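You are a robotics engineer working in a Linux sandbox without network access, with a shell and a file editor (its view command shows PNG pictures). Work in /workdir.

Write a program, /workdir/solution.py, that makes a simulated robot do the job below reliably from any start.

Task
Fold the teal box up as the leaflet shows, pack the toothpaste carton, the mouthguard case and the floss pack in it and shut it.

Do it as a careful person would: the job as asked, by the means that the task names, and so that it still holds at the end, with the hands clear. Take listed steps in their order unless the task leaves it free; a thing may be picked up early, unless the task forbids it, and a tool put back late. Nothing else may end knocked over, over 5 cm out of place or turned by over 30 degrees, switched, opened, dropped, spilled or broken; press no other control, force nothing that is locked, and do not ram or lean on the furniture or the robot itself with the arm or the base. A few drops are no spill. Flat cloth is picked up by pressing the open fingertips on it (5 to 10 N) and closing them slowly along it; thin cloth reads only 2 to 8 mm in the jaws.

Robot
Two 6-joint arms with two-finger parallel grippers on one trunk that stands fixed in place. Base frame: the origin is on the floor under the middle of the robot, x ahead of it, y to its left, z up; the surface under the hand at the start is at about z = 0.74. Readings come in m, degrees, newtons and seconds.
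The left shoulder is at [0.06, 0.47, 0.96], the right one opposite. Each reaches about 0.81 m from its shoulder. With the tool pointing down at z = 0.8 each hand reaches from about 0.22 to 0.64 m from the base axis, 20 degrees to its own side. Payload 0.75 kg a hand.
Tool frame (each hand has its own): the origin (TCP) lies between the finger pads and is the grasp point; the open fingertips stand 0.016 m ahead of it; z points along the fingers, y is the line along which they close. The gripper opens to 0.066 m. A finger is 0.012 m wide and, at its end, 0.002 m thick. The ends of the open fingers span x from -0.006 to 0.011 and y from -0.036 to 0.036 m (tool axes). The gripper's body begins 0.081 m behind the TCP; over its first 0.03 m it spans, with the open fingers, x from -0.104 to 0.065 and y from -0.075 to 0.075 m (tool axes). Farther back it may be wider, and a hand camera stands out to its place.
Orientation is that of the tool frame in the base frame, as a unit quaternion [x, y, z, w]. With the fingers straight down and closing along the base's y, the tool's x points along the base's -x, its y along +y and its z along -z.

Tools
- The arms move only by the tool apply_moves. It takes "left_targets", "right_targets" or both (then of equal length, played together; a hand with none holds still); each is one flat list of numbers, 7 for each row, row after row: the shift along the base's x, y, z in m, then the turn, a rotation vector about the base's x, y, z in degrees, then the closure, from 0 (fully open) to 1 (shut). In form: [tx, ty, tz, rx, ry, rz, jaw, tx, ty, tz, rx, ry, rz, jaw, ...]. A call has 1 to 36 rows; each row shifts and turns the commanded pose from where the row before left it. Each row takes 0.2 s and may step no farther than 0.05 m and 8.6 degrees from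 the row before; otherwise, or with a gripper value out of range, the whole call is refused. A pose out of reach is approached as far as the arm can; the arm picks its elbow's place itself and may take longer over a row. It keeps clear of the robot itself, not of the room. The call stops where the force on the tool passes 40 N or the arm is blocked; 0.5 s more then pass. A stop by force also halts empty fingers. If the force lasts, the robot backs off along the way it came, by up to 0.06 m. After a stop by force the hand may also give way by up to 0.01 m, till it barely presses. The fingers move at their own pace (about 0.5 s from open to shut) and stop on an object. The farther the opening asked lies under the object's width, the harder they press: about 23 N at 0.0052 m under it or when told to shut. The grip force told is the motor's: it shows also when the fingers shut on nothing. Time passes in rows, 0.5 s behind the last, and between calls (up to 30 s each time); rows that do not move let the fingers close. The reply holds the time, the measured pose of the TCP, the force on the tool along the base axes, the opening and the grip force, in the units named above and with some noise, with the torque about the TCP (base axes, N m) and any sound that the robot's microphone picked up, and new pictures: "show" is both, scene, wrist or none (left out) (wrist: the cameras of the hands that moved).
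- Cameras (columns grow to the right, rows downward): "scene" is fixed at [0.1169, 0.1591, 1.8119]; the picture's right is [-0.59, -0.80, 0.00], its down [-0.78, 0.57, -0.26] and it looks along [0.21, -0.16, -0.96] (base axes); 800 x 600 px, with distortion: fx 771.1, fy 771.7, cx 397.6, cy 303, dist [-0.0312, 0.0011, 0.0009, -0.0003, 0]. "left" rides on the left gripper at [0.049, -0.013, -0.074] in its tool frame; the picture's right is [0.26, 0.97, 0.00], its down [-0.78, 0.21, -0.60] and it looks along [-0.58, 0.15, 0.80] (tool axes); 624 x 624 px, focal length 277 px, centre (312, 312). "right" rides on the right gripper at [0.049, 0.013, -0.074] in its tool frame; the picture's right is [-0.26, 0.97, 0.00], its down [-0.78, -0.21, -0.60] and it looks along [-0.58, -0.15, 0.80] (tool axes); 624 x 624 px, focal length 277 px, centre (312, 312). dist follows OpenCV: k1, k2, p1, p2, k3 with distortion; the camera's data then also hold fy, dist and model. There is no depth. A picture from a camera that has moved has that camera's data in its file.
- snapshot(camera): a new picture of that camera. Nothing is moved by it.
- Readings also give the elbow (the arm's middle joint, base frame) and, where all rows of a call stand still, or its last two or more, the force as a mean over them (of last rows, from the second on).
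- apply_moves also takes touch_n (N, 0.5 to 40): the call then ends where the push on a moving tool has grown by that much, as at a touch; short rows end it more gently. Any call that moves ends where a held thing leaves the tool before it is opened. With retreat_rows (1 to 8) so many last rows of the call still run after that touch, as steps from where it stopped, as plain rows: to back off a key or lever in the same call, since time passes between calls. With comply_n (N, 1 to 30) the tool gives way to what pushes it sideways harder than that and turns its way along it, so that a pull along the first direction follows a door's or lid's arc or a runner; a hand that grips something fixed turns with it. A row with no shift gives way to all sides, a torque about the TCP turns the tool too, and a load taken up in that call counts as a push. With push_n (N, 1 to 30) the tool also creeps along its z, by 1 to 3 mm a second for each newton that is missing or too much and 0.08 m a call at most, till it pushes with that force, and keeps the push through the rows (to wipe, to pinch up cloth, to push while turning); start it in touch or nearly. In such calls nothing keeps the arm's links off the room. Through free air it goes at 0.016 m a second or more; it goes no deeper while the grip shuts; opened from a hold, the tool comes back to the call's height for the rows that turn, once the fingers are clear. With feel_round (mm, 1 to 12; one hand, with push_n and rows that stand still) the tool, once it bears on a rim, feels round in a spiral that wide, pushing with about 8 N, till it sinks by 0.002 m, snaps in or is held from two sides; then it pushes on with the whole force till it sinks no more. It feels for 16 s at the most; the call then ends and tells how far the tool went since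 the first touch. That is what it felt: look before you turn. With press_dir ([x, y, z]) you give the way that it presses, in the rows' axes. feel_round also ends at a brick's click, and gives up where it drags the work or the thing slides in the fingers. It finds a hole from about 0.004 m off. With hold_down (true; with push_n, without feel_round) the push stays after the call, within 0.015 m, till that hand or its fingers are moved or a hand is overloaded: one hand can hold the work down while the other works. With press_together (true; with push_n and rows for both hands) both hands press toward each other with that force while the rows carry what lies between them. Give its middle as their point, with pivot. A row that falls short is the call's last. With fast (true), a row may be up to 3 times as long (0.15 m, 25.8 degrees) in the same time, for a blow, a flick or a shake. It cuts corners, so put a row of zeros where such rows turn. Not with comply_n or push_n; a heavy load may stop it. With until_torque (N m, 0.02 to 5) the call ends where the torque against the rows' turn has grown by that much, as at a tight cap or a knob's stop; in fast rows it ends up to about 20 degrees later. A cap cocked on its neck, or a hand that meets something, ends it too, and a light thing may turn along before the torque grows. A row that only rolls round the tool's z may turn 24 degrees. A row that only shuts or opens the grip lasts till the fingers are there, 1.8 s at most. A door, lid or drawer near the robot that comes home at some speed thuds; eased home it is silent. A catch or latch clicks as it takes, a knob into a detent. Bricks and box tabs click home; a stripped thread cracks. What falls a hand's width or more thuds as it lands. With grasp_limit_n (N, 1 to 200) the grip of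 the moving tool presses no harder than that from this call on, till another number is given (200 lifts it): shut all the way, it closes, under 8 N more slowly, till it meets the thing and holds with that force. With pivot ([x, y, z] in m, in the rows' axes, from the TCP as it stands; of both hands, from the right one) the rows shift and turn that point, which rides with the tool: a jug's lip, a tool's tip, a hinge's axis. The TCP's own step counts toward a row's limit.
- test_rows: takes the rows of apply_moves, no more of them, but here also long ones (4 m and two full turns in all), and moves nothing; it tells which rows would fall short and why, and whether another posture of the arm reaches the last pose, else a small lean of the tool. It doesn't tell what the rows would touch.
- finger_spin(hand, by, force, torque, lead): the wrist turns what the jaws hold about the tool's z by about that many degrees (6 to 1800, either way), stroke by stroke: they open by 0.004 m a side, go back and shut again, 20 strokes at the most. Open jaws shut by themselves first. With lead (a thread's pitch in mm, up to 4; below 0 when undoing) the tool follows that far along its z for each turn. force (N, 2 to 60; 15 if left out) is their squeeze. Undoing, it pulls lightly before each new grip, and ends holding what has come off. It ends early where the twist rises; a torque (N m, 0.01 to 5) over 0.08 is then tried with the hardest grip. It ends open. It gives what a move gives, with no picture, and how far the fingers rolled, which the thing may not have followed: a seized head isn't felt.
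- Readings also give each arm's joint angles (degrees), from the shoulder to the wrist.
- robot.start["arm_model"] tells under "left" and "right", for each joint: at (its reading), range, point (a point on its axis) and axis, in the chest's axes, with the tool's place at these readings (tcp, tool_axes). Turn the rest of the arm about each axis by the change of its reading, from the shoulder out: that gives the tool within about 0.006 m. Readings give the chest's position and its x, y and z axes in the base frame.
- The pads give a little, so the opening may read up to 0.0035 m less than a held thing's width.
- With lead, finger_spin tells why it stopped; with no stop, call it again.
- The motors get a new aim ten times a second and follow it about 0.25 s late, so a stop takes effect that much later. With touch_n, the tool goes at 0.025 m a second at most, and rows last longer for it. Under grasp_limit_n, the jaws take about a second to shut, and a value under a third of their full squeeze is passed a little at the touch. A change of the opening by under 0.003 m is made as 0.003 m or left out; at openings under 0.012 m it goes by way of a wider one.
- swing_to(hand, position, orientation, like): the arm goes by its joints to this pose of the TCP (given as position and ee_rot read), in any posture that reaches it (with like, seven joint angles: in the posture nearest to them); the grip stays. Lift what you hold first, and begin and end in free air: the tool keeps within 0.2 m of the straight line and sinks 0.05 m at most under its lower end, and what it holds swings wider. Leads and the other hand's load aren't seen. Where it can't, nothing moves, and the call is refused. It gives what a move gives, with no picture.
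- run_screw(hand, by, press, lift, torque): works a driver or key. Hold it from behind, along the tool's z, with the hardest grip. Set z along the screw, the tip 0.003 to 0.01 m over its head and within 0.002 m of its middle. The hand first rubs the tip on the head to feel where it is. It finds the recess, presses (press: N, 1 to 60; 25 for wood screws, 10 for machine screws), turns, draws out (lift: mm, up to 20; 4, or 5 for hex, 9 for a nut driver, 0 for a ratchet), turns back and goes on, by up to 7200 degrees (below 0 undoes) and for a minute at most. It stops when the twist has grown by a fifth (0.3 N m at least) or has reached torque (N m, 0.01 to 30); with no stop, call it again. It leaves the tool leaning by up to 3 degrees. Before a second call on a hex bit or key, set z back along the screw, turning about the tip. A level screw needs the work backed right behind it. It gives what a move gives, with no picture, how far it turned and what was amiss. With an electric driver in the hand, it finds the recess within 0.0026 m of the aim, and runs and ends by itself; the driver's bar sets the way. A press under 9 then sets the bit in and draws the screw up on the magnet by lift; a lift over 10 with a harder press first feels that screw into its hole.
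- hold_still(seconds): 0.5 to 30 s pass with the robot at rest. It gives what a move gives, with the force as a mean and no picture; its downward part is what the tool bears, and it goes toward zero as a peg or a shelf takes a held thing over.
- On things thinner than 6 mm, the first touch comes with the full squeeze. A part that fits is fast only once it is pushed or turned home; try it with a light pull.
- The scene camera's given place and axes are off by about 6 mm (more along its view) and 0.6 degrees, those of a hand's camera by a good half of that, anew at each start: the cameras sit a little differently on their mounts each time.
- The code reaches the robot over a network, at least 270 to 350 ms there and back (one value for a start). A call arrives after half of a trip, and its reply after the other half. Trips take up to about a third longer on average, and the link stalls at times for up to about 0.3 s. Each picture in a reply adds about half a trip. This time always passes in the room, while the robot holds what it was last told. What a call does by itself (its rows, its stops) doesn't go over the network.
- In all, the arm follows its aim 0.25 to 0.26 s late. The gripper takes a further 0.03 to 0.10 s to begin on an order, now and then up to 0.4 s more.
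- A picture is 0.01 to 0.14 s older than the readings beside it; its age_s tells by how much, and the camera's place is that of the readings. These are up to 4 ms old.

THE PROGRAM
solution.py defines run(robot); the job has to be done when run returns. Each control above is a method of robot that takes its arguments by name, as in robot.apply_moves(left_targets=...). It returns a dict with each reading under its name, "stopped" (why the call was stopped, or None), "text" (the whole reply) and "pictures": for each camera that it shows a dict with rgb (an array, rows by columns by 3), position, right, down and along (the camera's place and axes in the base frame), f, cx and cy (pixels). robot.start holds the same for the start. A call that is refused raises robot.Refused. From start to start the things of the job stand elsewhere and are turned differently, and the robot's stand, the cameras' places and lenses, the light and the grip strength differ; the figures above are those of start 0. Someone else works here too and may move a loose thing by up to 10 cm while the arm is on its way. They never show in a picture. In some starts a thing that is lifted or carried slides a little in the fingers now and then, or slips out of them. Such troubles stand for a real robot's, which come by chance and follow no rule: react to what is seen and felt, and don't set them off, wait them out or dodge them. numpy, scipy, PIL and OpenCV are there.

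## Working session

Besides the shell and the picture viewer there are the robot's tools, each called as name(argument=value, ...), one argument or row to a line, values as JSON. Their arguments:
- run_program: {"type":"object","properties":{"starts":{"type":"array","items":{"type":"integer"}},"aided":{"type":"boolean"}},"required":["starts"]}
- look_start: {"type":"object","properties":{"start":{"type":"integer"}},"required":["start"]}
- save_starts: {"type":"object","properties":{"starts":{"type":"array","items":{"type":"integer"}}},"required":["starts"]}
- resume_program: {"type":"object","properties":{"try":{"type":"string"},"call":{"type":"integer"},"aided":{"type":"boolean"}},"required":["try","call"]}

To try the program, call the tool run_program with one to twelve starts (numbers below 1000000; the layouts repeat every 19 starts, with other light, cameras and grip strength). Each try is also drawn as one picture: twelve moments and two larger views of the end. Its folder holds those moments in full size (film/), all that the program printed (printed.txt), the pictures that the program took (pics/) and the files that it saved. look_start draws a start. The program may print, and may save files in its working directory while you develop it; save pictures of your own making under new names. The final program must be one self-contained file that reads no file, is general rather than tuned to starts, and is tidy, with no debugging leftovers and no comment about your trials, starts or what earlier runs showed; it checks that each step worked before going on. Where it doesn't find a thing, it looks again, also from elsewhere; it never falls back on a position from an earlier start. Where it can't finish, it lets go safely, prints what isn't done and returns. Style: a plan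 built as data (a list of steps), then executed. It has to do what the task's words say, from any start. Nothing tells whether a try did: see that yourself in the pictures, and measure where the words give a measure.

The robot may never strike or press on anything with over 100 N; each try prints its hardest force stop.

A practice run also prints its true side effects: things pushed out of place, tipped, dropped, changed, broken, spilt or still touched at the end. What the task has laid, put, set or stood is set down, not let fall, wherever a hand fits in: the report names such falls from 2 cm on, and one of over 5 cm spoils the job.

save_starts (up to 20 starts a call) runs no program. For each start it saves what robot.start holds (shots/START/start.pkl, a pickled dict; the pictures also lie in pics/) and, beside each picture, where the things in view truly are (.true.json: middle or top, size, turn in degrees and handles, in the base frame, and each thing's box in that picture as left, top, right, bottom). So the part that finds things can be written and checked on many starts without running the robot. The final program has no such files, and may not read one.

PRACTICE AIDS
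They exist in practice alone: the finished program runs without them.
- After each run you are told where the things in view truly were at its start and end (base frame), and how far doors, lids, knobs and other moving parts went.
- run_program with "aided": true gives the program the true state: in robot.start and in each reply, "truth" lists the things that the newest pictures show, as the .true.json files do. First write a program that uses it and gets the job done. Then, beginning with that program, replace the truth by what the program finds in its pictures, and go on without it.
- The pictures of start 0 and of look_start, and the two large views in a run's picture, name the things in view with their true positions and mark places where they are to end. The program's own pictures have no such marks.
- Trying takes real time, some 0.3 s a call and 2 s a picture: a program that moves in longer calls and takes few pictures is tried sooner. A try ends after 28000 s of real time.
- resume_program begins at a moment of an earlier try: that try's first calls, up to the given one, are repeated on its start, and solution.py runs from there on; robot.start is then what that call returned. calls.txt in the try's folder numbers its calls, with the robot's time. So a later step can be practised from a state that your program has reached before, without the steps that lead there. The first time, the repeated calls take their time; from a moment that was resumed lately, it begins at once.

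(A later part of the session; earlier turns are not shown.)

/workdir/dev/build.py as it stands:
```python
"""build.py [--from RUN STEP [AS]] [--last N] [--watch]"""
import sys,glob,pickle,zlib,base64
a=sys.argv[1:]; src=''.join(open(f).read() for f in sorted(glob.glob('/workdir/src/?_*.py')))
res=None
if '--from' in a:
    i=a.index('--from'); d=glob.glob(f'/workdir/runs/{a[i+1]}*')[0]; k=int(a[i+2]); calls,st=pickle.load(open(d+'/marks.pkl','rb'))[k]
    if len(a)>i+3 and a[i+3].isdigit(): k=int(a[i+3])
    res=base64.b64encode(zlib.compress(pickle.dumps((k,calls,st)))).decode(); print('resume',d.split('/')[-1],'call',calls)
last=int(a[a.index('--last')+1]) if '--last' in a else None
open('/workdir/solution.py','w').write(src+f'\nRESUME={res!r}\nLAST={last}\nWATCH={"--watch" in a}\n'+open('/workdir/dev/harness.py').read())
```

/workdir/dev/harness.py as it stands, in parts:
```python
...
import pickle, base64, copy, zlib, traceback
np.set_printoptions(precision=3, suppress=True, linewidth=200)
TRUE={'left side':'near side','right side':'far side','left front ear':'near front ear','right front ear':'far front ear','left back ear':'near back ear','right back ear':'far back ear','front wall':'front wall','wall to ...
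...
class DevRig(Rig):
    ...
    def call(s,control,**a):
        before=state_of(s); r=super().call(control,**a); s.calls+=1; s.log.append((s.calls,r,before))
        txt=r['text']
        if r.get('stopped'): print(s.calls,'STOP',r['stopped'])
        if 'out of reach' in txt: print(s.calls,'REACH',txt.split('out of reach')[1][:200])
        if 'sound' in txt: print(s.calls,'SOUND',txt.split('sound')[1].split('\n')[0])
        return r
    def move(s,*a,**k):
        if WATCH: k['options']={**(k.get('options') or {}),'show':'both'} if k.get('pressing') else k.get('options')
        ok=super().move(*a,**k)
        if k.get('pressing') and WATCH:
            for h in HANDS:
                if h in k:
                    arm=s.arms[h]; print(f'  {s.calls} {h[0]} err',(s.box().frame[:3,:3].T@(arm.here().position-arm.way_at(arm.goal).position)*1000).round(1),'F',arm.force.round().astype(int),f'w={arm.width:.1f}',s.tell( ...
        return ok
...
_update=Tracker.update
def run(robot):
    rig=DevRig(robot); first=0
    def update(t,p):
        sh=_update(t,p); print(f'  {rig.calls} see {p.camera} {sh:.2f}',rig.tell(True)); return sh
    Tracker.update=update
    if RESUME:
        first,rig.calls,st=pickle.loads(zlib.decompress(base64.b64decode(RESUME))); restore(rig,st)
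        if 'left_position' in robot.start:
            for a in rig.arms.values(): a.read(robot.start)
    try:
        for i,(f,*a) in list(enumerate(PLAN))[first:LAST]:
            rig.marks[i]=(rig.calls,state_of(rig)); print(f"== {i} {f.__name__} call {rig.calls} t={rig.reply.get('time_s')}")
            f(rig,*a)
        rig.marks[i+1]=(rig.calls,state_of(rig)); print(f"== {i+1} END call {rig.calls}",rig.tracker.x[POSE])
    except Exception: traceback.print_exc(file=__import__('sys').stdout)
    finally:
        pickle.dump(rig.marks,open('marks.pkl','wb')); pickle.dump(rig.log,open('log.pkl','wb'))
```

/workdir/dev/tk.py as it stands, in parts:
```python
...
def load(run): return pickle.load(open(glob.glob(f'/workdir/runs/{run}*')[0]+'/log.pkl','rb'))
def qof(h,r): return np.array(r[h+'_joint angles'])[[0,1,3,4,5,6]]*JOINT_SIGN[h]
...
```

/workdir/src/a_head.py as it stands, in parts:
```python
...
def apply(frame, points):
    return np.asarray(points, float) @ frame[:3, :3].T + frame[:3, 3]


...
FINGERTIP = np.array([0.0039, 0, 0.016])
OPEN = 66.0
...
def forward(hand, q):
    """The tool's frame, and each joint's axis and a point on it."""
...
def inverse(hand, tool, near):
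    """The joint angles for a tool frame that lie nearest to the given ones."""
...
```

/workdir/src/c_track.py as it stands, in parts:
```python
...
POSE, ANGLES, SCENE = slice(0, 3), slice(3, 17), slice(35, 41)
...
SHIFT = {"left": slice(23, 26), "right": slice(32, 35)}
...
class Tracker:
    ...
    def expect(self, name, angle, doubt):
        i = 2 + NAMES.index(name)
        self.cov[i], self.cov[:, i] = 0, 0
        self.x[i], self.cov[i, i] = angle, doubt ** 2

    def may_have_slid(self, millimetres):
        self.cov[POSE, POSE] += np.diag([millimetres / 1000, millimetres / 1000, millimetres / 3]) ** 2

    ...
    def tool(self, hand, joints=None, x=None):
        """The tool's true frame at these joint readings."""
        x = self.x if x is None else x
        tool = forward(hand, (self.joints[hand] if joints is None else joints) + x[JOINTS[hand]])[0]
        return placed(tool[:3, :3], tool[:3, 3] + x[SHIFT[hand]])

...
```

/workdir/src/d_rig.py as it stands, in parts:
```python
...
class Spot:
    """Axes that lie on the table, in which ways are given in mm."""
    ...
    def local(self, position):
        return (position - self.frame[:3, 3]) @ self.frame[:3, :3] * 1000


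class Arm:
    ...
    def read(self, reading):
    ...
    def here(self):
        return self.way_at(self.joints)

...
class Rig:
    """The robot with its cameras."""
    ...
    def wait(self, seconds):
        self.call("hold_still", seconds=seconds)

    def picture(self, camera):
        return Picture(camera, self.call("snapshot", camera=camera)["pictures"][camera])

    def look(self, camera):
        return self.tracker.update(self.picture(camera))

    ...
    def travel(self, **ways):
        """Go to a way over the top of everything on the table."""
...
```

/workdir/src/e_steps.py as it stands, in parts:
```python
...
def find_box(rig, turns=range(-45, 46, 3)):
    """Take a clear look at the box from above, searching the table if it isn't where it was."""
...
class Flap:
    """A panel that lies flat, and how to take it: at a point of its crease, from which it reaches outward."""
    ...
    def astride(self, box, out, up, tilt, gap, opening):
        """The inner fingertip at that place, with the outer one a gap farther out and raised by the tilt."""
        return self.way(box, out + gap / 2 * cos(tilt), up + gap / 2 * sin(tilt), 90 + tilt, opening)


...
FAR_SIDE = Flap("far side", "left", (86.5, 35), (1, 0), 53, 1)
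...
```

```bash
cd /workdir; python3 - <<'E'
s=open('dev/harness.py').read()
s=s.replace("np.set_printoptions(precision=3","_notes=open('notes.txt','w')\n_print=print\ndef print(*a): _print(*a,file=_notes,flush=True)\nnp.set_printoptions(precision=3")
s=s.replace("traceback.print_exc(file=__import__('sys').stdout)","traceback.print_exc(file=_notes,limit=-2); _notes.flush()")
s=s.replace("txt.split('out of reach')[1][:200]","txt.split('out of reach')[1].split('\\n')[0][35:]")
s=s.replace("r['stopped'])\n","r['stopped'][:150])\n")
s=s.replace("f'w={arm.width:.1f}'","f'w={arm.width:.1f} f={s.reply[h+\"_finger_force\"]}'")
s=s.replace("'show':'both'}","'show':'wrist'}")
open('dev/harness.py','w').write(s)
E
cat > src/g_probe.py <<'E'

def probe(rig, flap):
    hand, gap = flap.hand, flap.width + 13
    tilt = -np.degrees(4.6 / gap)
    for force, depth in ((8, -6), (13, -8), (13, -8), (18, -9)):
        print('force', force)
        rig.move(**{hand: [flap.astride(rig.box(), -9.5, 50, tilt, gap, gap)]})
        rig.look(hand)
        rig.move(**{hand: [flap.astride(rig.box(), -9.5, 18, tilt, gap, gap)]}, step=15)
        rig.look(hand)
        box = rig.box()
        rig.move(**{hand: [flap.astride(box, -9.5, depth, tilt, gap, gap)]}, step=4, pressing=True)
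        rig.move(**{hand: [flap.astride(box, -9.5, depth, tilt, gap, 0)]}, pressing=True, options={"grasp_limit_n": force})
        for t in (0, 4, 8, 8, 12, 16, 16, 22, 30, 40):
            rig.move(**{hand: [flap.astride(box, -2.5, depth, t, 50, 0)]}, pressing=True)
            a = rig.arms[hand].here(); print('      tilt', t, round(float(np.degrees(np.arcsin(a.rotation[2, 1]))), 1), box.local(a.position - a.rotation[:, 1] * rig.arms[hand].width / 2000).round(1))
            if rig.arms[hand].width < 44: break
        rig.move(**{hand: [flap.astride(box, -2.5, depth, t, 50, OPEN)] * 2 + [flap.astride(box, -2.5, 50, t, 50, OPEN)]})
        rig.tracker.may_have_slid(5)
        rig.tracker.expect(flap.name, 5, 10)
        if t == 40: break
PLAN = PLAN[:2] + [(probe, FAR_SIDE)]
E
python3 dev/build.py --watch --from 017_start3 2
```

```text
resume 017_start3 call 35
```

resume_program(
  try="017_start3",
  call=35,
  aided=true,
)

```text
start 3: the program ran to its end; ended at 137 s after 39 calls; force stops 0; side effects: wj kit is still touched; picture: runs/018_start3/film.png
truly, at the start (base frame, m): teal box middle [0.433, 0.236, 0.741], turned 6.0 degrees; toothpaste carton middle [0.356, -0.007, 0.753], turned -19.0 degrees; teal box inside top [0.433, 0.237, 0.743], turned 6.0 degrees; mouthguard case middle [0.344, -0.103, 0.752], turned -39.0 degrees; floss pack middle [0.505, -0.03, 0.75], turned 81.0 degrees; teal box left front ear middle [0.331, 0.123, 0.741], turned to -0.0 degrees (shut 90.0, open 0.0); teal box left side middle [0.321, 0.225, 0.741], turned to -0.0 degrees (shut 90.0, open 0.0); teal box front wall middle [0.443, 0.133, 0.741], turned to -0.0 degrees (shut 90.0, open 0.0); teal box wall top middle [0.446, 0.103,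 0.741], turned to -0.0 degrees (shut 90.0, open 0.0); teal box left back ear middle [0.311, 0.327, 0.741], turned to 0.0 degrees (shut 90.0, open 0.0); teal box inner wall middle [0.449, 0.074, 0.741], turned to -0.0 degrees (shut 90.0, open 0.0); teal box back wall middle [0.423, 0.339, 0.741], turned to -0.0 degrees (shut 90.0, open 0.0); teal box right front ear middle [0.556, 0.145, 0.741], turned to -0.0 degrees (shut 90.0, open 0.0); teal box right side middle [0.546, 0.247, 0.741], turned to -0.0 degrees (shut 90.0, open 0.0); teal box left lid wing middle [0.312, 0.429, 0.741], turned to 0.0 degrees (shut 90.0, open 0.0); teal box lid middle [0.414, 0.436, 0.741], turned to 0.0 degrees (shut 90.0, open 0.0)
truly, at the end (base frame, m): teal box middle [0.34, 0.144, 0.741], turned 8.0 degrees; toothpaste carton middle [0.348, -0.065, 0.753], turned 9.0 degrees; teal box inside top [0.34, 0.146, 0.743], turned 8.0 degrees; mouthguard case middle [0.347, -0.119, 0.752], turned -32.0 degrees; floss pack middle [0.505, -0.03, 0.75], turned 81.0 degrees; teal box right side middle [0.451, 0.159, 0.75], turned to 18.9 degrees (shut 90.0, open 0.0); teal box right back ear middle [0.437, 0.261, 0.75], turned to 0.1 degrees (shut 90.0, open 0.0); teal box back wall middle [0.327, 0.246, 0.742], turned to 0.0 degrees (shut 90.0, open 0.0); teal box right front ear middle [0.465, 0.057, 0.75], turned to 0.0 degrees (shut 90.0, open 0.0); teal box front wall middle [0.354, 0.042, 0.742], turned to 0.1 degrees (shut 90.0, open 0.0); teal box right lid wing middle [0.415, 0.36, 0.742], turned to 0.0 degrees (shut 90.0, open 0.0); teal box wall top middle [0.358, 0.012, 0.742], turned to 0.2 degrees (shut 90.0, open 0.0); teal box lid middle [0.314, 0.344, 0.742], turned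 to -0.0 degrees (shut 90.0, open 0.0); teal box inner wall middle [0.362, -0.017, 0.742], turned to 0.1 degrees (shut 90.0, open 0.0); teal box left side middle [0.228, 0.129, 0.742], turned to 0.0 degrees (shut 90.0, open 0.0); teal box left back ear middle [0.215, 0.231, 0.742], turned to 0.0 degrees (shut 90.0, open 0.0)
truly, parts that move: teal box left front ear turns from 90 (shut) to 0 (open) degrees: -0 at the start, -0 to -0 on the way, 0 at the end; teal box left side turns from 90 (shut) to 0 (open) degrees: -0 at the start, -0 to -0 on the way, 0 at the end; teal box front wall turns from 90 (shut) to 0 (open) degrees: -0 at the start, -0 to 0.1 on the way, 0.1 at the end; teal box wall top turns from 90 (shut) to 0 (open) degrees: -0 at the start, -0 to 0.2 on the way, 0.2 at the end; teal box left back ear turns from 90 (shut) to 0 (open) degrees: 0 at the start, 0 to 0 on the way, 0 at the end; teal box inner wall turns from 90 (shut) to 0 (open) degrees: -0 at the start, -0 to 0.1 on the way, 0.1 at the end; teal box back wall turns from 90 (shut) to 0 (open) degrees: -0 at the start, -0 to -0 on the way, 0 at the end; teal box right front ear turns from 90 (shut) to 0 (open) degrees: -0 at the start, -0 to -0 on the way, 0 at the end
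```

```bash
cd /workdir; cat $(ls -d runs/* | tail -1)/notes.txt | cut -c1-120
```

```text
== 2 probe call 35 t=68.4
force 8
  37 see left 0.99 d[11.   1.1  0. ]
  39 see left 0.99 d[11.   1.2  0. ]
  40 l err [ 2.4 -1.  10.4] F [-9  6 21] w=64.4 f=0.1 [ 0.353  0.149 11.     0.   ]
  41 l err [ 7.5 -1.3 10.1] F [-4  4 17] w=49.3 f=8.3 [ 0.355  0.149 10.     0.   ]
  42 l err [ 8.1 -1.4  9.5] F [14 -6  2] w=49.3 f=7.4 [ 0.355  0.149 10.     0.   ] fs=4
      tilt 0 0.9 [92.4 33.5  3.1]
  43 l err [ 7.6 -1.8  9.5] F [12 -5  3] w=49.3 f=7.0 [ 0.355  0.149 10.     0.   ] fs=8
      tilt 4 4.8 [92.  33.1  3.2]
  44 l err [ 7.7 -1.6  9.8] F [12 -6  4] w=49.3 f=7.3 [ 0.355  0.149 10.     0.   ] fs=12
      tilt 8 8.9 [92.1 33.4  3.5]
  45 l err [ 7.6 -1.7  9.9] F [12 -4  2] w=49.3 f=6.9 [ 0.355  0.149 10.     0.   ] fs=12
      tilt 8 9.0 [92.  33.3  3.5]
  46 l err [ 7.3 -2.   9.9] F [11 -6  4] w=49.3 f=7.1 [ 0.355  0.149 10.     0.   ] fs=16
      tilt 12 12.9 [91.7 33.1  3.6]
  47 l err [ 2.  -4.9  6.7] F [ 8 -8  0] w=25.9 f=0.1 [0.357 0.149 9.    0.   ]
      tilt 16 16.8 [97.6 30.2  3.9]
force 13
  50 see left 0.92 d[15.1  0.6  1.1] fs=0(11)
  52 see left 0.91 d[14.6  0.8  1.1] fs=0(6)
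  53 l err [ 2.2 -0.8 15. ] F [-3  3 29] w=64.0 f=0.0 [0.342 0.146 9.    0.   ]
  54 l err [ 7.2 -1.5 14.5] F [ 0  3 23] w=49.3 f=12.6 [0.344 0.146 9.    0.   ]
  55 l err [ 8.2 -1.8 14.2] F [12 -5  6] w=48.3 f=8.5 [0.344 0.146 9.    0.   ] fs=4
      tilt 0 1.3 [93.  33.   5.6]
  56 l err [ 7.9 -3.1 15. ] F [12 -6  7] w=43.0 f=12.2 [0.341 0.146 9.    0.   ] fs=8
      tilt 4 5.4 [95.4 31.8  6.8]
force 13
  59 see left 0.87 d[15.3 -1.5  0.2] fs=1(15)
  61 see left 0.83 d[14.9 -1.5  0.2] fs=1(10)
  62 l err [ 1.8  0.2 16.1] F [-9  8 30] w=63.7 f=0.0 [0.34  0.146 9.    0.   ]
  63 l err [ 7.8 -0.3 15.2] F [-10  10  21] w=49.3 f=12.0 [0.342 0.146 8.    0.   ]
  64 l err [ 8.6 -0.3 14.6] F [10 -2  9] w=49.3 f=12.0 [0.342 0.146 8.    0.   ] fs=4
      tilt 0 0.8 [93.  34.6  6.2]
  65 l err [ 8.6 -0.9 14.7] F [10 -2 10] w=49.3 f=12.7 [0.342 0.145 8.    0.   ] fs=8
      tilt 4 4.9 [92.9 34.   6.4]
  66 l err [ 8.4 -1.4 14.8] F [11 -4  8] w=48.6 f=12.8 [0.342 0.145 8.    0.   ] fs=12
      tilt 8 9.2 [93.1 33.5  6.4]
  67 l err [ 8.4 -1.5 15. ] F [10 -3  8] w=48.6 f=12.2 [0.342 0.145 8.    0.   ] fs=12
      tilt 8 9.4 [93.2 33.4  6.5]
  68 l err [ 8.7 -2.  15.2] F [ 8 -3 11] w=48.6 f=12.9 [0.342 0.145 8.    0.   ] fs=16
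      tilt 12 13.2 [93.5 32.9  6.9]
  69 l err [ 8.5 -2.  15.2] F [ 6 -3 11] w=48.6 f=12.6 [0.342 0.145 8.    0.   ] fs=20
      tilt 16 17.2 [93.3 32.9  6.9]
  70 l err [ 8.5 -2.2 15.3] F [ 6 -2 10] w=48.6 f=12.9 [0.342 0.145 8.    0.   ] fs=20
      tilt 16 17.3 [93.4 32.8  7. ]
  71 l err [ 8.3 -2.3 15.4] F [ 8 -4  9] w=48.6 f=12.8 [0.342 0.145 8.    0.   ] fs=25
      tilt 22 23.1 [93.1 32.5  7.3]
  72 l err [ 8.1 -2.5 15.8] F [ 6 -2  9] w=48.6 f=12.7 [0.342 0.145 8.    0.   ] fs=33
      tilt 30 31.0 [92.9 32.3  7.8]
  73 l err [ 7.8 -3.2 17. ] F [ 0  1 22] w=47.6 f=13.1 [0.342 0.144 8.    0.   ] fs=44
      tilt 40 41.7 [93.2 31.4  9.2]
74 REACH  row 1 (row 1: the arm can't take that pose from this posture; short by 0.0 m and 3.0 degrees)
== 3 END call 74 [0.355 0.145 9.174]
```

```bash
cd /workdir; python3 - <<'E'
import pickle
L=pickle.load(open('/workdir/runs/018_start3/log.pkl','rb'))
for n,r,_ in L[-4:]: print(n,r.get('left_joint angles'))
E
cat > src/g_probe.py <<'E'

def probe(rig, flap):
    hand, gap = flap.hand, flap.width + 13
    arm = rig.arms[hand]
    rig.move(**{hand: [flap.astride(rig.box(), -9.5, 70, 4, gap, gap)]})
    rig.look(hand)
    rig.move(**{hand: [flap.astride(rig.box(), -9.5, 18, 4, gap, gap)]}, step=15)
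    rig.look(hand)
    box = rig.box()
    for x in (-10, -6, -4, -2.5, -1, 0.5, 2, 3.5, 5, 8):
        rig.move(**{hand: [flap.astride(box, x - 4, 14, 4, gap, gap), flap.astride(box, x, 10, 4, gap, gap)]}, step=4)
        Rig.move(rig, **{hand: [flap.astride(box, x, -6, 4, gap, gap)]}, step=4, pressing=True)
        a = arm.here(); p = rig.picture(hand)
        t = copy.deepcopy(rig.tracker); t.cov[SHIFT[hand], SHIFT[hand]] += np.eye(3) * 4e-6; _update(t, p); F = t.tool(hand)
        print(x, box.local(a.position - a.rotation[:, 1] * arm.width / 2000).round(1), Spot(*t.x[POSE]).local(apply(F, FINGERTIP) - F[:3, 1] * arm.width / 2000).round(1), arm.force, arm.width)
    rig.move(**{hand: [flap.astride(box, x, 30, 4, gap, gap)]})
PLAN = PLAN[:2] + [(probe, FAR_SIDE)]
E
python3 dev/build.py --from 017_start3 2
```

```text
71 [43.7, 35.5, 0.0, 101.0, -34.8, 34.9, -8.3]
72 [46.8, 34.7, 0.0, 105.5, -53.7, 33.0, 11.6]
73 [51.2, 35.5, 0.0, 109.6, -76.8, 37.4, 37.3]
74 [51.0, 35.1, 0.0, 109.5, -77.2, 37.6, 37.2]
resume 017_start3 call 35
```

resume_program(
  try="017_start3",
  call=35,
)

```text
start 3: the program ran to its end; ended at 123 s after 35 calls; force stops 0; side effects: none; picture: runs/019_start3/film.png
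truly, at the start (base frame, m): teal box middle [0.433, 0.236, 0.741], turned 6.0 degrees; toothpaste carton middle [0.356, -0.007, 0.753], turned -19.0 degrees; teal box inside top [0.433, 0.237, 0.743], turned 6.0 degrees; mouthguard case middle [0.344, -0.103, 0.752], turned -39.0 degrees; floss pack middle [0.505, -0.03, 0.75], turned 81.0 degrees; teal box left front ear middle [0.331, 0.123, 0.741], turned to -0.0 degrees (shut 90.0, open 0.0); teal box left side middle [0.321, 0.225, 0.741], turned to -0.0 degrees (shut 90.0, open 0.0); teal box front wall middle [0.443, 0.133, 0.741], turned to -0.0 degrees (shut 90.0, open 0.0); teal box wall top middle [0.446, 0.103, 0.741], turned to -0.0 degrees (shut 90.0, open 0.0); teal box left back ear middle [0.311, 0.327, 0.741], turned to 0.0 degrees (shut 90.0, open 0.0); teal box inner wall middle [0.449, 0.074, 0.741], turned to -0.0 degrees (shut 90.0, open 0.0); teal box back wall middle [0.423, 0.339, 0.741], turned to -0.0 degrees (shut 90.0, open 0.0); teal box right front ear middle [0.556, 0.145, 0.741], turned to -0.0 degrees (shut 90.0, open 0.0); teal box right side middle [0.546, 0.247, 0.741], turned to -0.0 degrees (shut 90.0, open 0.0); teal box left lid wing middle [0.312, 0.429, 0.741], turned to 0.0 degrees (shut 90.0, open 0.0); teal box lid middle [0.414, 0.436, 0.741], turned to 0.0 degrees (shut 90.0, open 0.0)
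truly, at the end (base frame, m): teal box middle [0.354, 0.146, 0.742], turned 9.0 degrees; toothpaste carton middle [0.349, -0.066, 0.753], turned 9.0 degrees; teal box inside top [0.354, 0.147, 0.743], turned 9.0 degrees; mouthguard case middle [0.347, -0.119, 0.752], turned -32.0 degrees; floss pack middle [0.505, -0.03, 0.75], turned 81.0 degrees; teal box right side middle [0.466, 0.164, 0.742], turned to 0.0 degrees (shut 90.0, open 0.0); teal box right back ear middle [0.449, 0.265, 0.742], turned to 0.0 degrees (shut 90.0, open 0.0); teal box back wall middle [0.338, 0.247, 0.741], turned to -0.0 degrees (shut 90.0, open 0.0); teal box right front ear middle [0.482, 0.063, 0.742], turned to 0.0 degrees (shut 90.0, open 0.0); teal box right lid wing middle [0.422, 0.364, 0.742], turned to 0.0 degrees (shut 90.0, open 0.0); teal box front wall middle [0.371, 0.044, 0.742], turned to 0.0 degrees (shut 90.0, open 0.0); teal box lid middle [0.322, 0.344, 0.741], turned to 0.0 degrees (shut 90.0, open 0.0); teal box wall top middle [0.376, 0.014, 0.742], turned to 0.2 degrees (shut 90.0, open 0.0); teal box inner wall middle [0.38, -0.015, 0.742], turned to 0.1 degrees (shut 90.0, open 0.0); teal box left side middle [0.243, 0.127, 0.742], turned to 0.0 degrees (shut 90.0, open 0.0); teal box left back ear middle [0.226, 0.229, 0.742], turned to 0.0 degrees (shut 90.0, open 0.0)
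truly, parts that move: teal box left front ear turns from 90 (shut) to 0 (open) degrees: -0 at the start, -0 to -0 on the way, -0 at the end; teal box left side turns from 90 (shut) to 0 (open) degrees: -0 at the start, -0 to -0 on the way, 0 at the end; teal box front wall turns from 90 (shut) to 0 (open) degrees: -0 at the start, -0 to -0 on the way, 0 at the end; teal box wall top turns from 90 (shut) to 0 (open) degrees: -0 at the start, -0 to 0.2 on the way, 0.2 at the end; teal box left back ear turns from 90 (shut) to 0 (open) degrees: 0 at the start, 0 to 0 on the way, 0 at the end; teal box inner wall turns from 90 (shut) to 0 (open) degrees: -0 at the start, -0 to 0.1 on the way, 0.1 at the end; teal box back wall turns from 90 (shut) to 0 (open) degrees: -0 at the start, -0 to -0 on the way, -0 at the end; teal box right front ear turns from 90 (shut) to 0 (open) degrees: -0 at the start, -0 to -0 on the way, 0 at the end
```

```bash
cd /workdir; cat $(ls -d runs/* | tail -1)/notes.txt | cut -c1-120
```

```text
== 2 probe call 35 t=68.4
  37 see left 1.00 
  39 see left 0.97 
-10 [77.5 35.2  2.5] [77.2 35.8  3. ] [-2.3  3.3 19.1] 66.10000000000001
-6 [82.7 35.1  2.5] [82.  35.9  3.1] [-13.    8.3  16.9] 66.10000000000001
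-4 [84.9 33.5  2.2] [84.5 34.8  3. ] [-15.5   9.6  14.5] 66.10000000000001
-2.5 [84.9 36.   2.4] [85.1 36.8  3.1] [-0.8  0.8 19.7] 66.10000000000001
-1 [86.7 36.1  2.4] [87.5 36.7  3. ] [-8.7  5.1 16.4] 66.10000000000001
0.5 [87.6 35.5  2.3] [87.9 36.9  2.9] [ 0.7  0.4 17.3] 66.10000000000001
2 [91.1 33.6  2.2] [90.4 35.4  2.2] [-12.3  10.2  16.9] 66.10000000000001
3.5 [90.4 35.3  2.2] [90.7 37.9  2.7] [ 3.8 -2.7 19.7] 66.10000000000001
5 [93.2 33.7  2.3] [93.4 35.   2. ] [-11.4   7.7  16.7] 66.10000000000001
8 [97.6 33.2  2.4] [96.7 34.2  1.4] [-14.8  11.   14.7] 66.10000000000001
== 3 END call 70 [ 0.364  0.15  11.002]
```

```bash
cd /workdir; python3 - <<'E'
import pickle
L=pickle.load(open('/workdir/runs/018_start3/log.pkl','rb'))
print(L[-1][1]['text']); print(L[-2][1]['text'][:900]); print(L[-1][2]['arms']['left']['goal'],L[-1][2]['arms']['left']['slack'])
print(L[0][1].get('arm_model',{}).keys())
import pickle
s=pickle.load(open('/workdir/shots/3/start.pkl','rb'))
for j in s['arm_model']['left']['joints'] if 'joints' in s['arm_model']['left'] else s['arm_model']['left'].items(): print(j)
E
```

```text
time_s: 136.7
left_position: [0.4446, 0.1836, 0.7817]
left_ee_rot: [0.592, 0.716, 0.276, 0.247]
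left_contact_force: [-0.3, 2.2, 4.5]
left_moment: [0.0, 0.06, -0.1]
left_grip_width: 0.0655
left_finger_force: 0.1
left_joint angles: [51.0, 35.1, 0.0, 109.5, -77.2, 37.6, 37.2]
left_elbow: [0.199, 0.2978, 1.171]
left hand out of reach, approached as far as the arm can: row 1 (row 1: the arm can't take that pose from this posture; short by 0.0 m and 3.0 degrees)
right_position: [0.2674, -0.4941, 1.0448]
right_ee_rot: [-0.705, 0.71, -0.004, 0.003]
right_contact_force: [0.1, 0.9, 0.3]
right_moment: [0.0, 0.0, -0.03]
right_grip_width: 0.0661
right_finger_force: 0.1
right_joint angles: [-6.6, -28.9, 0.0, 120.2, -0.1, 88.2, -96.3]
right_elbow: [-0.032, -0.4592, 1.2511]
left joints allow a turn about the tool's z of: [210.0, -130.0]
chest position: [-0.0002, 0.0001, 0.96]
chest axes: [[1.0, 0.0, 0.0001], [0.0, 1.0, 0.0], [-0.0001, 0.0, 1.0]]
time_s: 134.5
left_position: [0.4419, 0.1839, 0.7773]
left_ee_rot: [0.592, 0.718, 0.274, 0.243]
left_contact_force: [0.3, 1.1, 21.8]
left_moment: [-0.16, 0.56, 0.17]
left_grip_width: 0.0476
left_finger_force: 13.1
left_joint angles: [51.2, 35.5, 0.0, 109.6, -76.8, 37.4, 37.3]
left_elbow: [0.2001, 0.296, 1.1688]
right_position: [0.2674, -0.4941, 1.0447]
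right_ee_rot: [-0.705, 0.71, -0.004, 0.003]
right_contact_force: [0.5, 0.2, 0.5]
right_moment: [0.04, -0.04, -0.03]
right_grip_width: 0.0661
right_finger_force: 0.0
right_joint angles: [-6.6, -28.9, 0.0, 120.2, -0.1, 88.2, -96.3]
right_elbow: [-0.032, -0.4592, 1.2511]
left joints allow a turn about the tool's z of: [210.0, -130.0]
chest position: [-0.0004, 0.0001, 0.96]
chest axes: [[1.0, 0.0, 0.0003], [0.0, 1.0, 0.0001], [-0.0003, -0.0001, 1.0]]
[-51.43680565  28.48673209 110.57959371  66.17096113  39.29680675
 -24.76354192] [-0.15 -1.05  0.37 -0.12  0.2   0.1 ]
dict_keys(['left', 'right'])
('at', [50.16, 7.23, 0.0, 82.4, -0.03, 91.06, 50.08])
('range', [[-175.0, 175.0], [-104.0, 70.0], [0.0, 0.0], [2.0, 178.0], [-175.0, 175.0], [-105.0, 126.0], [-175.0, 175.0]])
('point', [[0.06, 0.47, -0.0481], [0.06, 0.47, 0.0], [0.06, 0.47, 0.0], [0.122, 0.3956, 0.2901], [0.2502, 0.2421, 0.2914], [0.3142, 0.1653, 0.292], [0.3135, 0.1663, 0.1873]])
('axis', [[0.0, 0.0, -1.0], [0.7678, 0.6407, 0.0], [0.0, 0.0, 0.0], [0.7678, 0.6407, 0.0], [-0.6406, 0.7678, -0.0064], [0.7678, 0.6407, 0.0005], [0.0074, -0.0097, 0.9999]])
('slides', [False, False, False, False, False, False, False])
('tcp', [0.3128, 0.1672, 0.0923])
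('tool_axes', [[-1.0, 0.0006, 0.0066], [0.0006, 1.0, 0.0097], [-0.0066, 0.0097, -0.9999]])
```

```bash
cd /workdir; cat > src/g_probe.py <<'E'

def probe(rig, flap):
    hand, gap = flap.hand, flap.width + 13
    tilt = -np.degrees(4.6 / gap)
    depth = -8
    rig.travel(**{hand: flap.astride(rig.box(), -9.5, 110, tilt, gap, gap)})
    rig.look(hand)
    rig.move(**{hand: [flap.astride(rig.box(), -9.5, 25, tilt, gap, gap)]}, step=20)
    rig.look(hand)
    box = rig.box()
    rig.move(**{hand: [flap.astride(box, -9.5, depth, tilt, gap, gap)]}, step=5, pressing=True)
    rig.move(**{hand: [flap.astride(box, -9.5, depth, tilt, gap, 0)]}, pressing=True, options={"grasp_limit_n": 8})
    for t, force in ((5, 8), (5, 13), (18, 13), (18, 19), (34, 19), (50, 19)):
        rig.move(**{hand: [flap.astride(box, 0, depth, t, 50, 0)]}, pressing=True, options={"grasp_limit_n": force})
        if rig.arms[hand].width < 40: break
    rig.wait(2)
    rig.move(**{hand: [flap.astride(box, 0, depth, t, 50, OPEN)]}, pressing=True)
    rig.move(**{hand: [flap.astride(box, 0, 50, t, 50, OPEN)]})
    rig.tracker.may_have_slid(8)
    rig.tracker.expect(flap.name, 20, 12)
    find_box(rig)
PLAN = PLAN[:1] + [(probe, FAR_SIDE), (probe, Flap("far wing", "left", (82.2, 217), (1, 0), 45.2, 1))]
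E
python3 dev/build.py --watch; cat > dev/n.sh <<'E'
#!/bin/bash
# n.sh [run] : notes of a run (default the last), without box poses
r=${1:-$(ls -d /workdir/runs/* | tail -1 | sed 's/.*\/\([0-9]*\)_.*/\1/')}
for d in /workdir/runs/$r*; do echo "## $(basename $d)"; sed -E 's/\[ *0\.[0-9]+ +-?0\.[0-9]+ +-?[0-9]+\. +0\. +\]//; s/ +/ /g; s/\[ /[/g' $d/notes.txt | cut -c1-150; done
E
chmod +x dev/n.sh
```

```text
(no output)
```

run_program(
  starts=[0,1,12],
  aided=true,
)

```text
start 0: the program ran to its end; ended at 66 s after 29 calls; force stops 0; side effects: none; picture: runs/020_start0/film.png
truly, at the start (base frame, m): teal box middle [0.332, 0.114, 0.741], turned -10.0 degrees; toothpaste carton middle [0.253, -0.136, 0.753], turned -16.0 degrees; teal box inside top [0.332, 0.116, 0.743], turned -10.0 degrees; mouthguard case middle [0.487, -0.256, 0.752], turned 124.0 degrees; floss pack middle [0.434, -0.159, 0.75], turned -126.0 degrees; teal box back wall middle [0.35, 0.216, 0.741], turned to -0.0 degrees (shut 90.0, open 0.0); teal box front wall middle [0.313, 0.013, 0.741], turned to -0.0 degrees (shut 90.0, open 0.0); teal box left side middle [0.22, 0.134, 0.741], turned to -0.0 degrees (shut 90.0, open 0.0); teal box right side middle [0.443, 0.094, 0.741], turned to -0.0 degrees (shut 90.0, open 0.0); teal box wall top middle [0.308, -0.017, 0.741], turned to -0.0 degrees (shut 90.0, open 0.0); teal box left back ear middle [0.239, 0.235, 0.741], turned to 0.0 degrees (shut 90.0, open 0.0); teal box right back ear middle [0.461, 0.195, 0.741], turned to 0.0 degrees (shut 90.0, open 0.0); teal box left front ear middle [0.202, 0.034, 0.741], turned to -0.0 degrees (shut 90.0, open 0.0); teal box right front ear middle [0.425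, -0.007, 0.741], turned to -0.0 degrees (shut 90.0, open 0.0); teal box inner wall middle [0.303, -0.046, 0.741], turned to -0.0 degrees (shut 90.0, open 0.0); teal box lid middle [0.367, 0.313, 0.741], turned to 0.0 degrees (shut 90.0, open 0.0)
truly, at the end (base frame, m): teal box middle [0.324, 0.112, 0.742], turned -9.0 degrees; toothpaste carton middle [0.253, -0.136, 0.753], turned -16.0 degrees; teal box inside top [0.324, 0.113, 0.743], turned -9.0 degrees; mouthguard case middle [0.487, -0.256, 0.752], turned 124.0 degrees; floss pack middle [0.434, -0.159, 0.75], turned -126.0 degrees; teal box lid flap middle [0.37, 0.403, 0.742], turned to 0.1 degrees (shut 90.0, open 0.0); new sieve middle [0.3, -0.7, 0.766], turned -90.0 degrees; teal box left lid wing middle [0.255, 0.33, 0.742], turned to 0.0 degrees (shut 90.0, open 0.0); teal box lid middle [0.355, 0.31, 0.741], turned to 0.0 degrees (shut 90.0, open 0.0); teal box right lid wing middle [0.457, 0.298, 0.742], turned to 0.1 degrees (shut 90.0, open 0.0); teal box left back ear middle [0.228, 0.231, 0.742], turned to 0.0 degrees (shut 90.0, open 0.0); teal box back wall middle [0.34, 0.214, 0.742], turned to -0.0 degrees (shut 90.0, open 0.0)
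truly, parts that move: teal box back wall turns from 90 (shut) to 0 (open) degrees: -0 at the start, -0 to -0 on the way, -0 at the end; teal box front wall turns from 90 (shut) to 0 (open) degrees: -0 at the start, -0 to -0 on the way, 0 at the end; teal box left side turns from 90 (shut) to 0 (open) degrees: -0 at the start, -0 to -0 on the way, -0 at the end; teal box right side turns from 90 (shut) to 0 (open) degrees: -0 at the start, -0 to 9 on the way, 1 at the end; teal box wall top turns from 90 (shut) to 0 (open) degrees: -0 at the start, -0 to -0 on the way, -0 at the end; teal box left back ear turns from 90 (shut) to 0 (open) degrees: 0 at the start, 0 to 0 on the way, 0 at the end; teal box right back ear turns from 90 (shut) to 0 (open) degrees: 0 at the start, 0 to 0 on the way, 0 at the end; teal box left front ear turns from 90 (shut) to 0 (open) degrees: -0 at the start, -0 to -0 on the way, -0 at the end

start 1: the program ran to its end; ended at 63 s after 28 calls; force stops 0; side effects: none; picture: runs/020_start1/film.png
truly, at the start (base frame, m): teal box middle [0.346, 0.132, 0.741], turned -2.0 degrees; toothpaste carton middle [0.464, -0.172, 0.753], turned -1.0 degrees; teal box inside top [0.346, 0.134, 0.743], turned -2.0 degrees; mouthguard case middle [0.338, -0.139, 0.752], turned -31.0 degrees; floss pack middle [0.526, -0.018, 0.75], turned 177.0 degrees; teal box back wall middle [0.35, 0.235, 0.741], turned to -0.0 degrees (shut 90.0, open 0.0); teal box inner wall middle [0.341, -0.031, 0.741], turned to -0.0 degrees (shut 90.0, open 0.0); teal box wall top middle [0.342, -0.001, 0.741], turned to -0.0 degrees (shut 90.0, open 0.0); teal box right back ear middle [0.463, 0.23, 0.741], turned to 0.0 degrees (shut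 90.0, open 0.0); teal box right side middle [0.459, 0.128, 0.741], turned to -0.0 degrees (shut 90.0, open 0.0); teal box front wall middle [0.343, 0.029, 0.741], turned to -0.0 degrees (shut 90.0, open 0.0); teal box lid middle [0.353, 0.333, 0.741], turned to 0.0 degrees (shut 90.0, open 0.0); teal box left back ear middle [0.237, 0.238, 0.741], turned to 0.0 degrees (shut 90.0, open 0.0); teal box left side middle [0.233, 0.136, 0.741], turned to -0.0 degrees (shut 90.0, open 0.0); teal box right lid wing middle [0.456, 0.333, 0.741], turned to 0.0 degrees (shut 90.0, open 0.0); teal box left front ear middle [0.23, 0.033, 0.741], turned to -0.0 degrees (shut 90.0, open 0.0)
truly, at the end (base frame, m): teal box middle [0.341, 0.126, 0.742], turned 1.0 degrees; toothpaste carton middle [0.464, -0.172, 0.753], turned -1.0 degrees; teal box inside top [0.34, 0.128, 0.743], turned 1.0 degrees; mouthguard case middle [0.338, -0.139, 0.752], turned -31.0 degrees; floss pack middle [0.526, -0.018, 0.75], turned 177.0 degrees; new sieve middle [0.25, -0.65, 0.766], turned -90.0 degrees; teal box lid flap middle [0.337, 0.421, 0.742], turned to 0.1 degrees (shut 90.0, open 0.0); teal box left lid wing middle [0.236, 0.33, 0.742], turned to 0.0 degrees (shut 90.0, open 0.0); teal box lid middle [0.338, 0.327, 0.741], turned to 0.0 degrees (shut 90.0, open 0.0); teal box right lid wing middle [0.441, 0.332, 0.742], turned to 0.1 degrees (shut 90.0, open 0.0); teal box left back ear middle [0.226, 0.228, 0.742], turned to 0.0 degrees (shut 90.0, open 0.0); teal box back wall middle [0.339, 0.229, 0.742], turned to -0.0 degrees (shut 90.0, open 0.0)
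truly, parts that move: teal box back wall turns from 90 (shut) to 0 (open) degrees: -0 at the start, -0 to -0 on the way, -0 at the end; teal box inner wall turns from 90 (shut) to 0 (open) degrees: -0 at the start, -0 to -0 on the way, 0 at the end; teal box wall top turns from 90 (shut) to 0 (open) degrees: -0 at the start, -0 to -0 on the way, -0 at the end; teal box right back ear turns from 90 (shut) to 0 (open) degrees: 0 at the start, 0 to 0.1 on the way, 0.1 at the end; teal box right side turns from 90 (shut) to 0 (open) degrees: -0 at the start, -0 to 8.6 on the way, 0 at the end; teal box front wall turns from 90 (shut) to 0 (open) degrees: -0 at the start, -0 to -0 on the way, 0 at the end; teal box lid turns from 90 (shut) to 0 (open) degrees: 0 at the start, 0 to 0 on the way, 0 at the end; teal box left back ear turns from 90 (shut) to 0 (open) degrees: 0 at the start, 0 to 0 on the way, 0 at the end

start 12: the program ran to its end; ended at 59 s after 28 calls; force stops 0; side effects: none; picture: runs/020_start12/film.png
truly, at the start (base frame, m): teal box middle [0.291, 0.146, 0.741], turned -8.0 degrees; toothpaste carton middle [0.318, -0.112, 0.753], turned -42.0 degrees; teal box inside top [0.291, 0.147, 0.743], turned -8.0 degrees; mouthguard case middle [0.308, -0.273, 0.752], turned 175.0 degrees; floss pack middle [0.458, -0.119, 0.75], turned 171.0 degrees; teal box right side middle [0.403, 0.131, 0.741], turned to -0.0 degrees (shut 90.0, open 0.0); teal box front wall middle [0.277, 0.043, 0.741], turned to -0.0 degrees (shut 90.0, open 0.0); teal box right front ear middle [0.39, 0.029, 0.741], turned to -0.0 degrees (shut 90.0, open 0.0); teal box wall top middle [0.273, 0.014, 0.741], turned to -0.0 degrees (shut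 90.0, open 0.0); teal box back wall middle [0.305, 0.248, 0.741], turned to -0.0 degrees (shut 90.0, open 0.0); teal box inner wall middle [0.27, -0.015, 0.741], turned to -0.0 degrees (shut 90.0, open 0.0); teal box right back ear middle [0.417, 0.232, 0.741], turned to 0.0 degrees (shut 90.0, open 0.0); teal box left side middle [0.179, 0.161, 0.741], turned to -0.0 degrees (shut 90.0, open 0.0); teal box left back ear middle [0.193, 0.262, 0.741], turned to 0.0 degrees (shut 90.0, open 0.0); teal box lid middle [0.318, 0.345, 0.741], turned to 0.0 degrees (shut 90.0, open 0.0); teal box right lid wing middle [0.42, 0.335, 0.741], turned to 0.0 degrees (shut 90.0, open 0.0)
truly, at the end (base frame, m): teal box middle [0.282, 0.142, 0.742], turned -5.0 degrees; toothpaste carton middle [0.318, -0.112, 0.753], turned -42.0 degrees; teal box inside top [0.282, 0.144, 0.743], turned -5.0 degrees; mouthguard case middle [0.308, -0.273, 0.752], turned 175.0 degrees; floss pack middle [0.458, -0.119, 0.75], turned 171.0 degrees; teal box lid flap middle [0.306, 0.436, 0.742], turned to 0.1 degrees (shut 90.0, open 0.0); new sieve middle [0.25, -0.65, 0.766], turned -90.0 degrees; teal box left lid wing middle [0.197, 0.354, 0.742], turned to 0.0 degrees (shut 90.0, open 0.0); teal box lid middle [0.299, 0.342, 0.741], turned to 0.0 degrees (shut 90.0, open 0.0); teal box right lid wing middle [0.401, 0.337, 0.742], turned to 0.1 degrees (shut 90.0, open 0.0); teal box back wall middle [0.291, 0.245, 0.742], turned to -0.0 degrees (shut 90.0, open 0.0); teal box left back ear middle [0.178, 0.253, 0.742], turned to 0.0 degrees (shut 90.0, open 0.0)
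truly, parts that move: teal box right side turns from 90 (shut) to 0 (open) degrees: -0 at the start, -0 to 9 on the way, 0 at the end; teal box front wall turns from 90 (shut) to 0 (open) degrees: -0 at the start, -0 to -0 on the way, 0 at the end; teal box right front ear turns from 90 (shut) to 0 (open) degrees: -0 at the start, -0 to -0 on the way, 0 at the end; teal box wall top turns from 90 (shut) to 0 (open) degrees: -0 at the start, -0 to -0 on the way, -0 at the end; teal box back wall turns from 90 (shut) to 0 (open) degrees: -0 at the start, -0 to -0 on the way, -0 at the end; teal box inner wall turns from 90 (shut) to 0 (open) degrees: -0 at the start, -0 to -0 on the way, -0 at the end; teal box right back ear turns from 90 (shut) to 0 (open) degrees: 0 at the start, 0 to 0.1 on the way, 0.1 at the end; teal box left side turns from 90 (shut) to 0 (open) degrees: -0 at the start, -0 to -0 on the way, 0 at the end
```

```bash
cd /workdir; dev/n.sh
```

```text
## 020_start0
== 0 get_ready call 0 t=0.0
 3 see scene 1.00 d[5.5 13.7 -0.7]
== 1 probe call 3 t=None
 5 see left 0.99 d[6. 12.3 -0.7]
 7 see left 0.93 d[7.4 11.2 -0.7]
 8 l err [3.4 -0.7 11.5] F [-21 17 18] w=63.7 f=0.0 
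 9 l err [7.4 -1.5 11.3] F [-4 6 13] w=51.1 f=6.5 
 10 l err [5.7 -1.5 11.2] F [14 -9 2] w=50.3 f=6.6 fs=9
 11 l err [5.5 -1.6 11.2] F [13 -9 2] w=50.2 f=11.2 fs=9
 12 l err [1.6 -4.4 9. ] F [5 -5 -1] w=29.7 f=0.2 
 14 l err [4.8 -5. 14.2] F [2 -1 6] w=64.7 f=0.1 
 17 see scene 1.00 d[8.2 11.5 -1. ]
== 2 probe call 17 t=None
 19 see left 0.98 d[8. 11.3 -0.9] fs=1(9)
 21 see left 0.91 d[7.6 11.1 -0.9] fs=1(3)
 22 l err [2.2 -1. 12.9] F [-2 3 26] w=55.7 f=0.1 
 23 l err [4. -0.9 12.8] F [-6 3 22] w=45.4 f=6.8 
 24 l err [3.6 -2.4 12.1] F [1 -1 4] w=33.3 f=0.4 
 26 l err [6.3 -2.4 14.3] F [2 0 4] w=65.3 f=0.0 
 29 see scene 0.99 d[7.7 10.3 -0.4] fw=0(21)
== 3 END call 29 [0.332 0.122 -9.443]
## 020_start1
== 0 get_ready call 0 t=0.0
 3 see scene 0.99 d[-1.4 1.4 -0.3]
== 1 probe call 3 t=None
 5 see left 1.00 d[-3.2 0.5 -0.1]
 7 see left 1.00 d[-2.9 0.6 -0.1]
 8 l err [3.6 -1.1 11.8] F [-14 11 19] w=64.2 f=0.0 
 9 l err [7.2 -2.9 11.5] F [0 2 16] w=51.9 f=5.2 
 10 l err [6. -3.3 11.3] F [11 -8 4] w=50.4 f=5.8 fs=9
 11 l err [5.4 -3.5 11.2] F [6 -3 1] w=32.1 f=0.1 
 13 l err [6.6 -3.7 12.3] F [-2 3 1] w=65.8 f=0.1 
 16 see scene 0.99 d[-2.4 1.6 -0.1]
== 2 probe call 16 t=None
 18 see left 0.97 d[-2.1 2.7 -0.1] fs=0(9)
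 20 see left 1.00 d[-2.3 2.6 -0.1] fs=0(2)
 21 l err [3.1 -0.3 13.3] F [-16 7 28] w=55.9 f=0.0 
 22 l err [6.9 -0.5 12.5] F [-3 3 27] w=42.7 f=8.3 
 23 l err [6.4 -2.8 12.4] F [4 -1 2] w=33.2 f=0.1 
 25 l err [9.5 -3.7 14.2] F [5 0 6] w=65.6 f=0.0 
 28 see scene 0.99 d[-2.4 2.5 -0.7] fw=0(49)
== 3 END call 28 [0.339 0.128 0.316]
## 020_start12
== 0 get_ready call 0 t=0.0
 3 see scene 0.99 d[-2.2 7.2 0.1]
== 1 probe call 3 t=None
 5 see left 1.00 d[0.5 4. -0.1]
 7 see left 0.99 d[2.7 1.9 -0.2]
 8 l err [2.5 -1.7 11.7] F [-13 10 21] w=64.2 f=0.2 
 9 l err [6.2 -2.3 11.7] F [-10 10 19] w=53.6 f=6.5 
 10 l err [4.1 -2.3 11.1] F [6 -6 6] w=53.3 f=6.0 fs=9
 11 l err [3.8 -2.4 10.9] F [4 -2 1] w=25.5 f=0.1 
 13 l err [4. -2.3 12.4] F [-5 5 2] w=65.8 f=0.0 
 16 see scene 0.98 d[1.3 2.3 -1. ]
== 2 probe call 16 t=None
 18 see left 0.84 d[1. 2.1 -1.1] fs=0(28)
 20 see left 0.67 d[1.1 1.7 -1.1] fs=0(28)
 21 l err [2.9 0.5 12.2] F [-11 2 34] w=55.1 f=0.0 
 22 l err [7.1 0.1 11.8] F [-3 2 27] w=45.2 f=5.4 
 23 l err [5.3 -1.5 10.7] F [3 -1 3] w=32.0 f=0.0 
 25 l err [9.4 -2.1 12.9] F [5 -1 6] w=65.3 f=0.1 
 28 see scene 0.98 d[1.3 1.8 -0.7] fw=0(20)
== 3 END call 28 [0.283 0.144 -5.652]
```

```bash
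cd /workdir/dev; cat > t4.py <<'E'
exec(open('/workdir/dev/tk.py').read())
X=[];Y=[]
for d in sorted(glob.glob('/workdir/runs/01[89]*')+glob.glob('/workdir/runs/020*')):
    L=pickle.load(open(d+'/log.pkl','rb')); prev=None; h='left'
    for n,r,st in L:
        if st is None or 'left_position' not in r: continue
        q=qof(h,r); T,ax,pt=forward(h,q); tau=np.cross(ax,T[:3,3]-pt)@r[h+'_contact_force']+ax@r[h+'_moment']
        a=st['arms'][h]; cur=(q,tau,a['command'],a['goal'].copy())
        if prev is not None and np.abs(a['joints']-prev[0]).max()<0.2 and not r['stopped']:
            pass
        qc=inverse(h,a['command'],q)
        if prev is not None and prev[3]: X.append((qc-q)-(prev[2]-prev[0])); Y.append(tau-prev[1])
        prev=(q,tau,qc,False,n)
        nxt=[e for e in L if isinstance(e[0],int) and e[0]>n]
        if nxt:
            b=nxt[0][2]['arms'][h]; mv=[e for e in nxt if 'left_position' in e[1]]
            if np.abs(b['goal']-a['goal']).max()>0:
                same=np.abs(b['joints']-b['goal']).max()<1e-9
            else: same=False
        prev=(q,tau,inverse(h,(b['command'] if same else a['command']),q) if nxt else qc,True)
X=np.array(X);Y=np.array(Y)
for j in range(6):
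    x,y=X[:,j],Y[:,j]; k=x@y/(x@x)
    for _ in range(10): w=1/(1+((y-k*x)/(np.median(np.abs(y-k*x))*2))**2); k=(w*x)@y/((w*x)@x)
    print(j,len(x),'Nm/deg',round(k,3),'Nm/rad',round(k*57.3,1),'res',np.median(np.abs(y-k*x)).round(3),'range',np.abs(y).max().round(2))
E
python3 t4.py
```

```text
0 112 Nm/deg -1.057 Nm/rad -60.6 res 0.306 range 1.79
1 112 Nm/deg -2.846 Nm/rad -163.1 res 1.593 range 11.93
2 112 Nm/deg -4.977 Nm/rad -285.2 res 1.567 range 10.79
3 112 Nm/deg 0.064 Nm/rad 3.7 res 0.131 range 0.78
4 112 Nm/deg -0.382 Nm/rad -21.9 res 0.91 range 5.69
5 112 Nm/deg -0.131 Nm/rad -7.5 res 0.063 range 0.46
```

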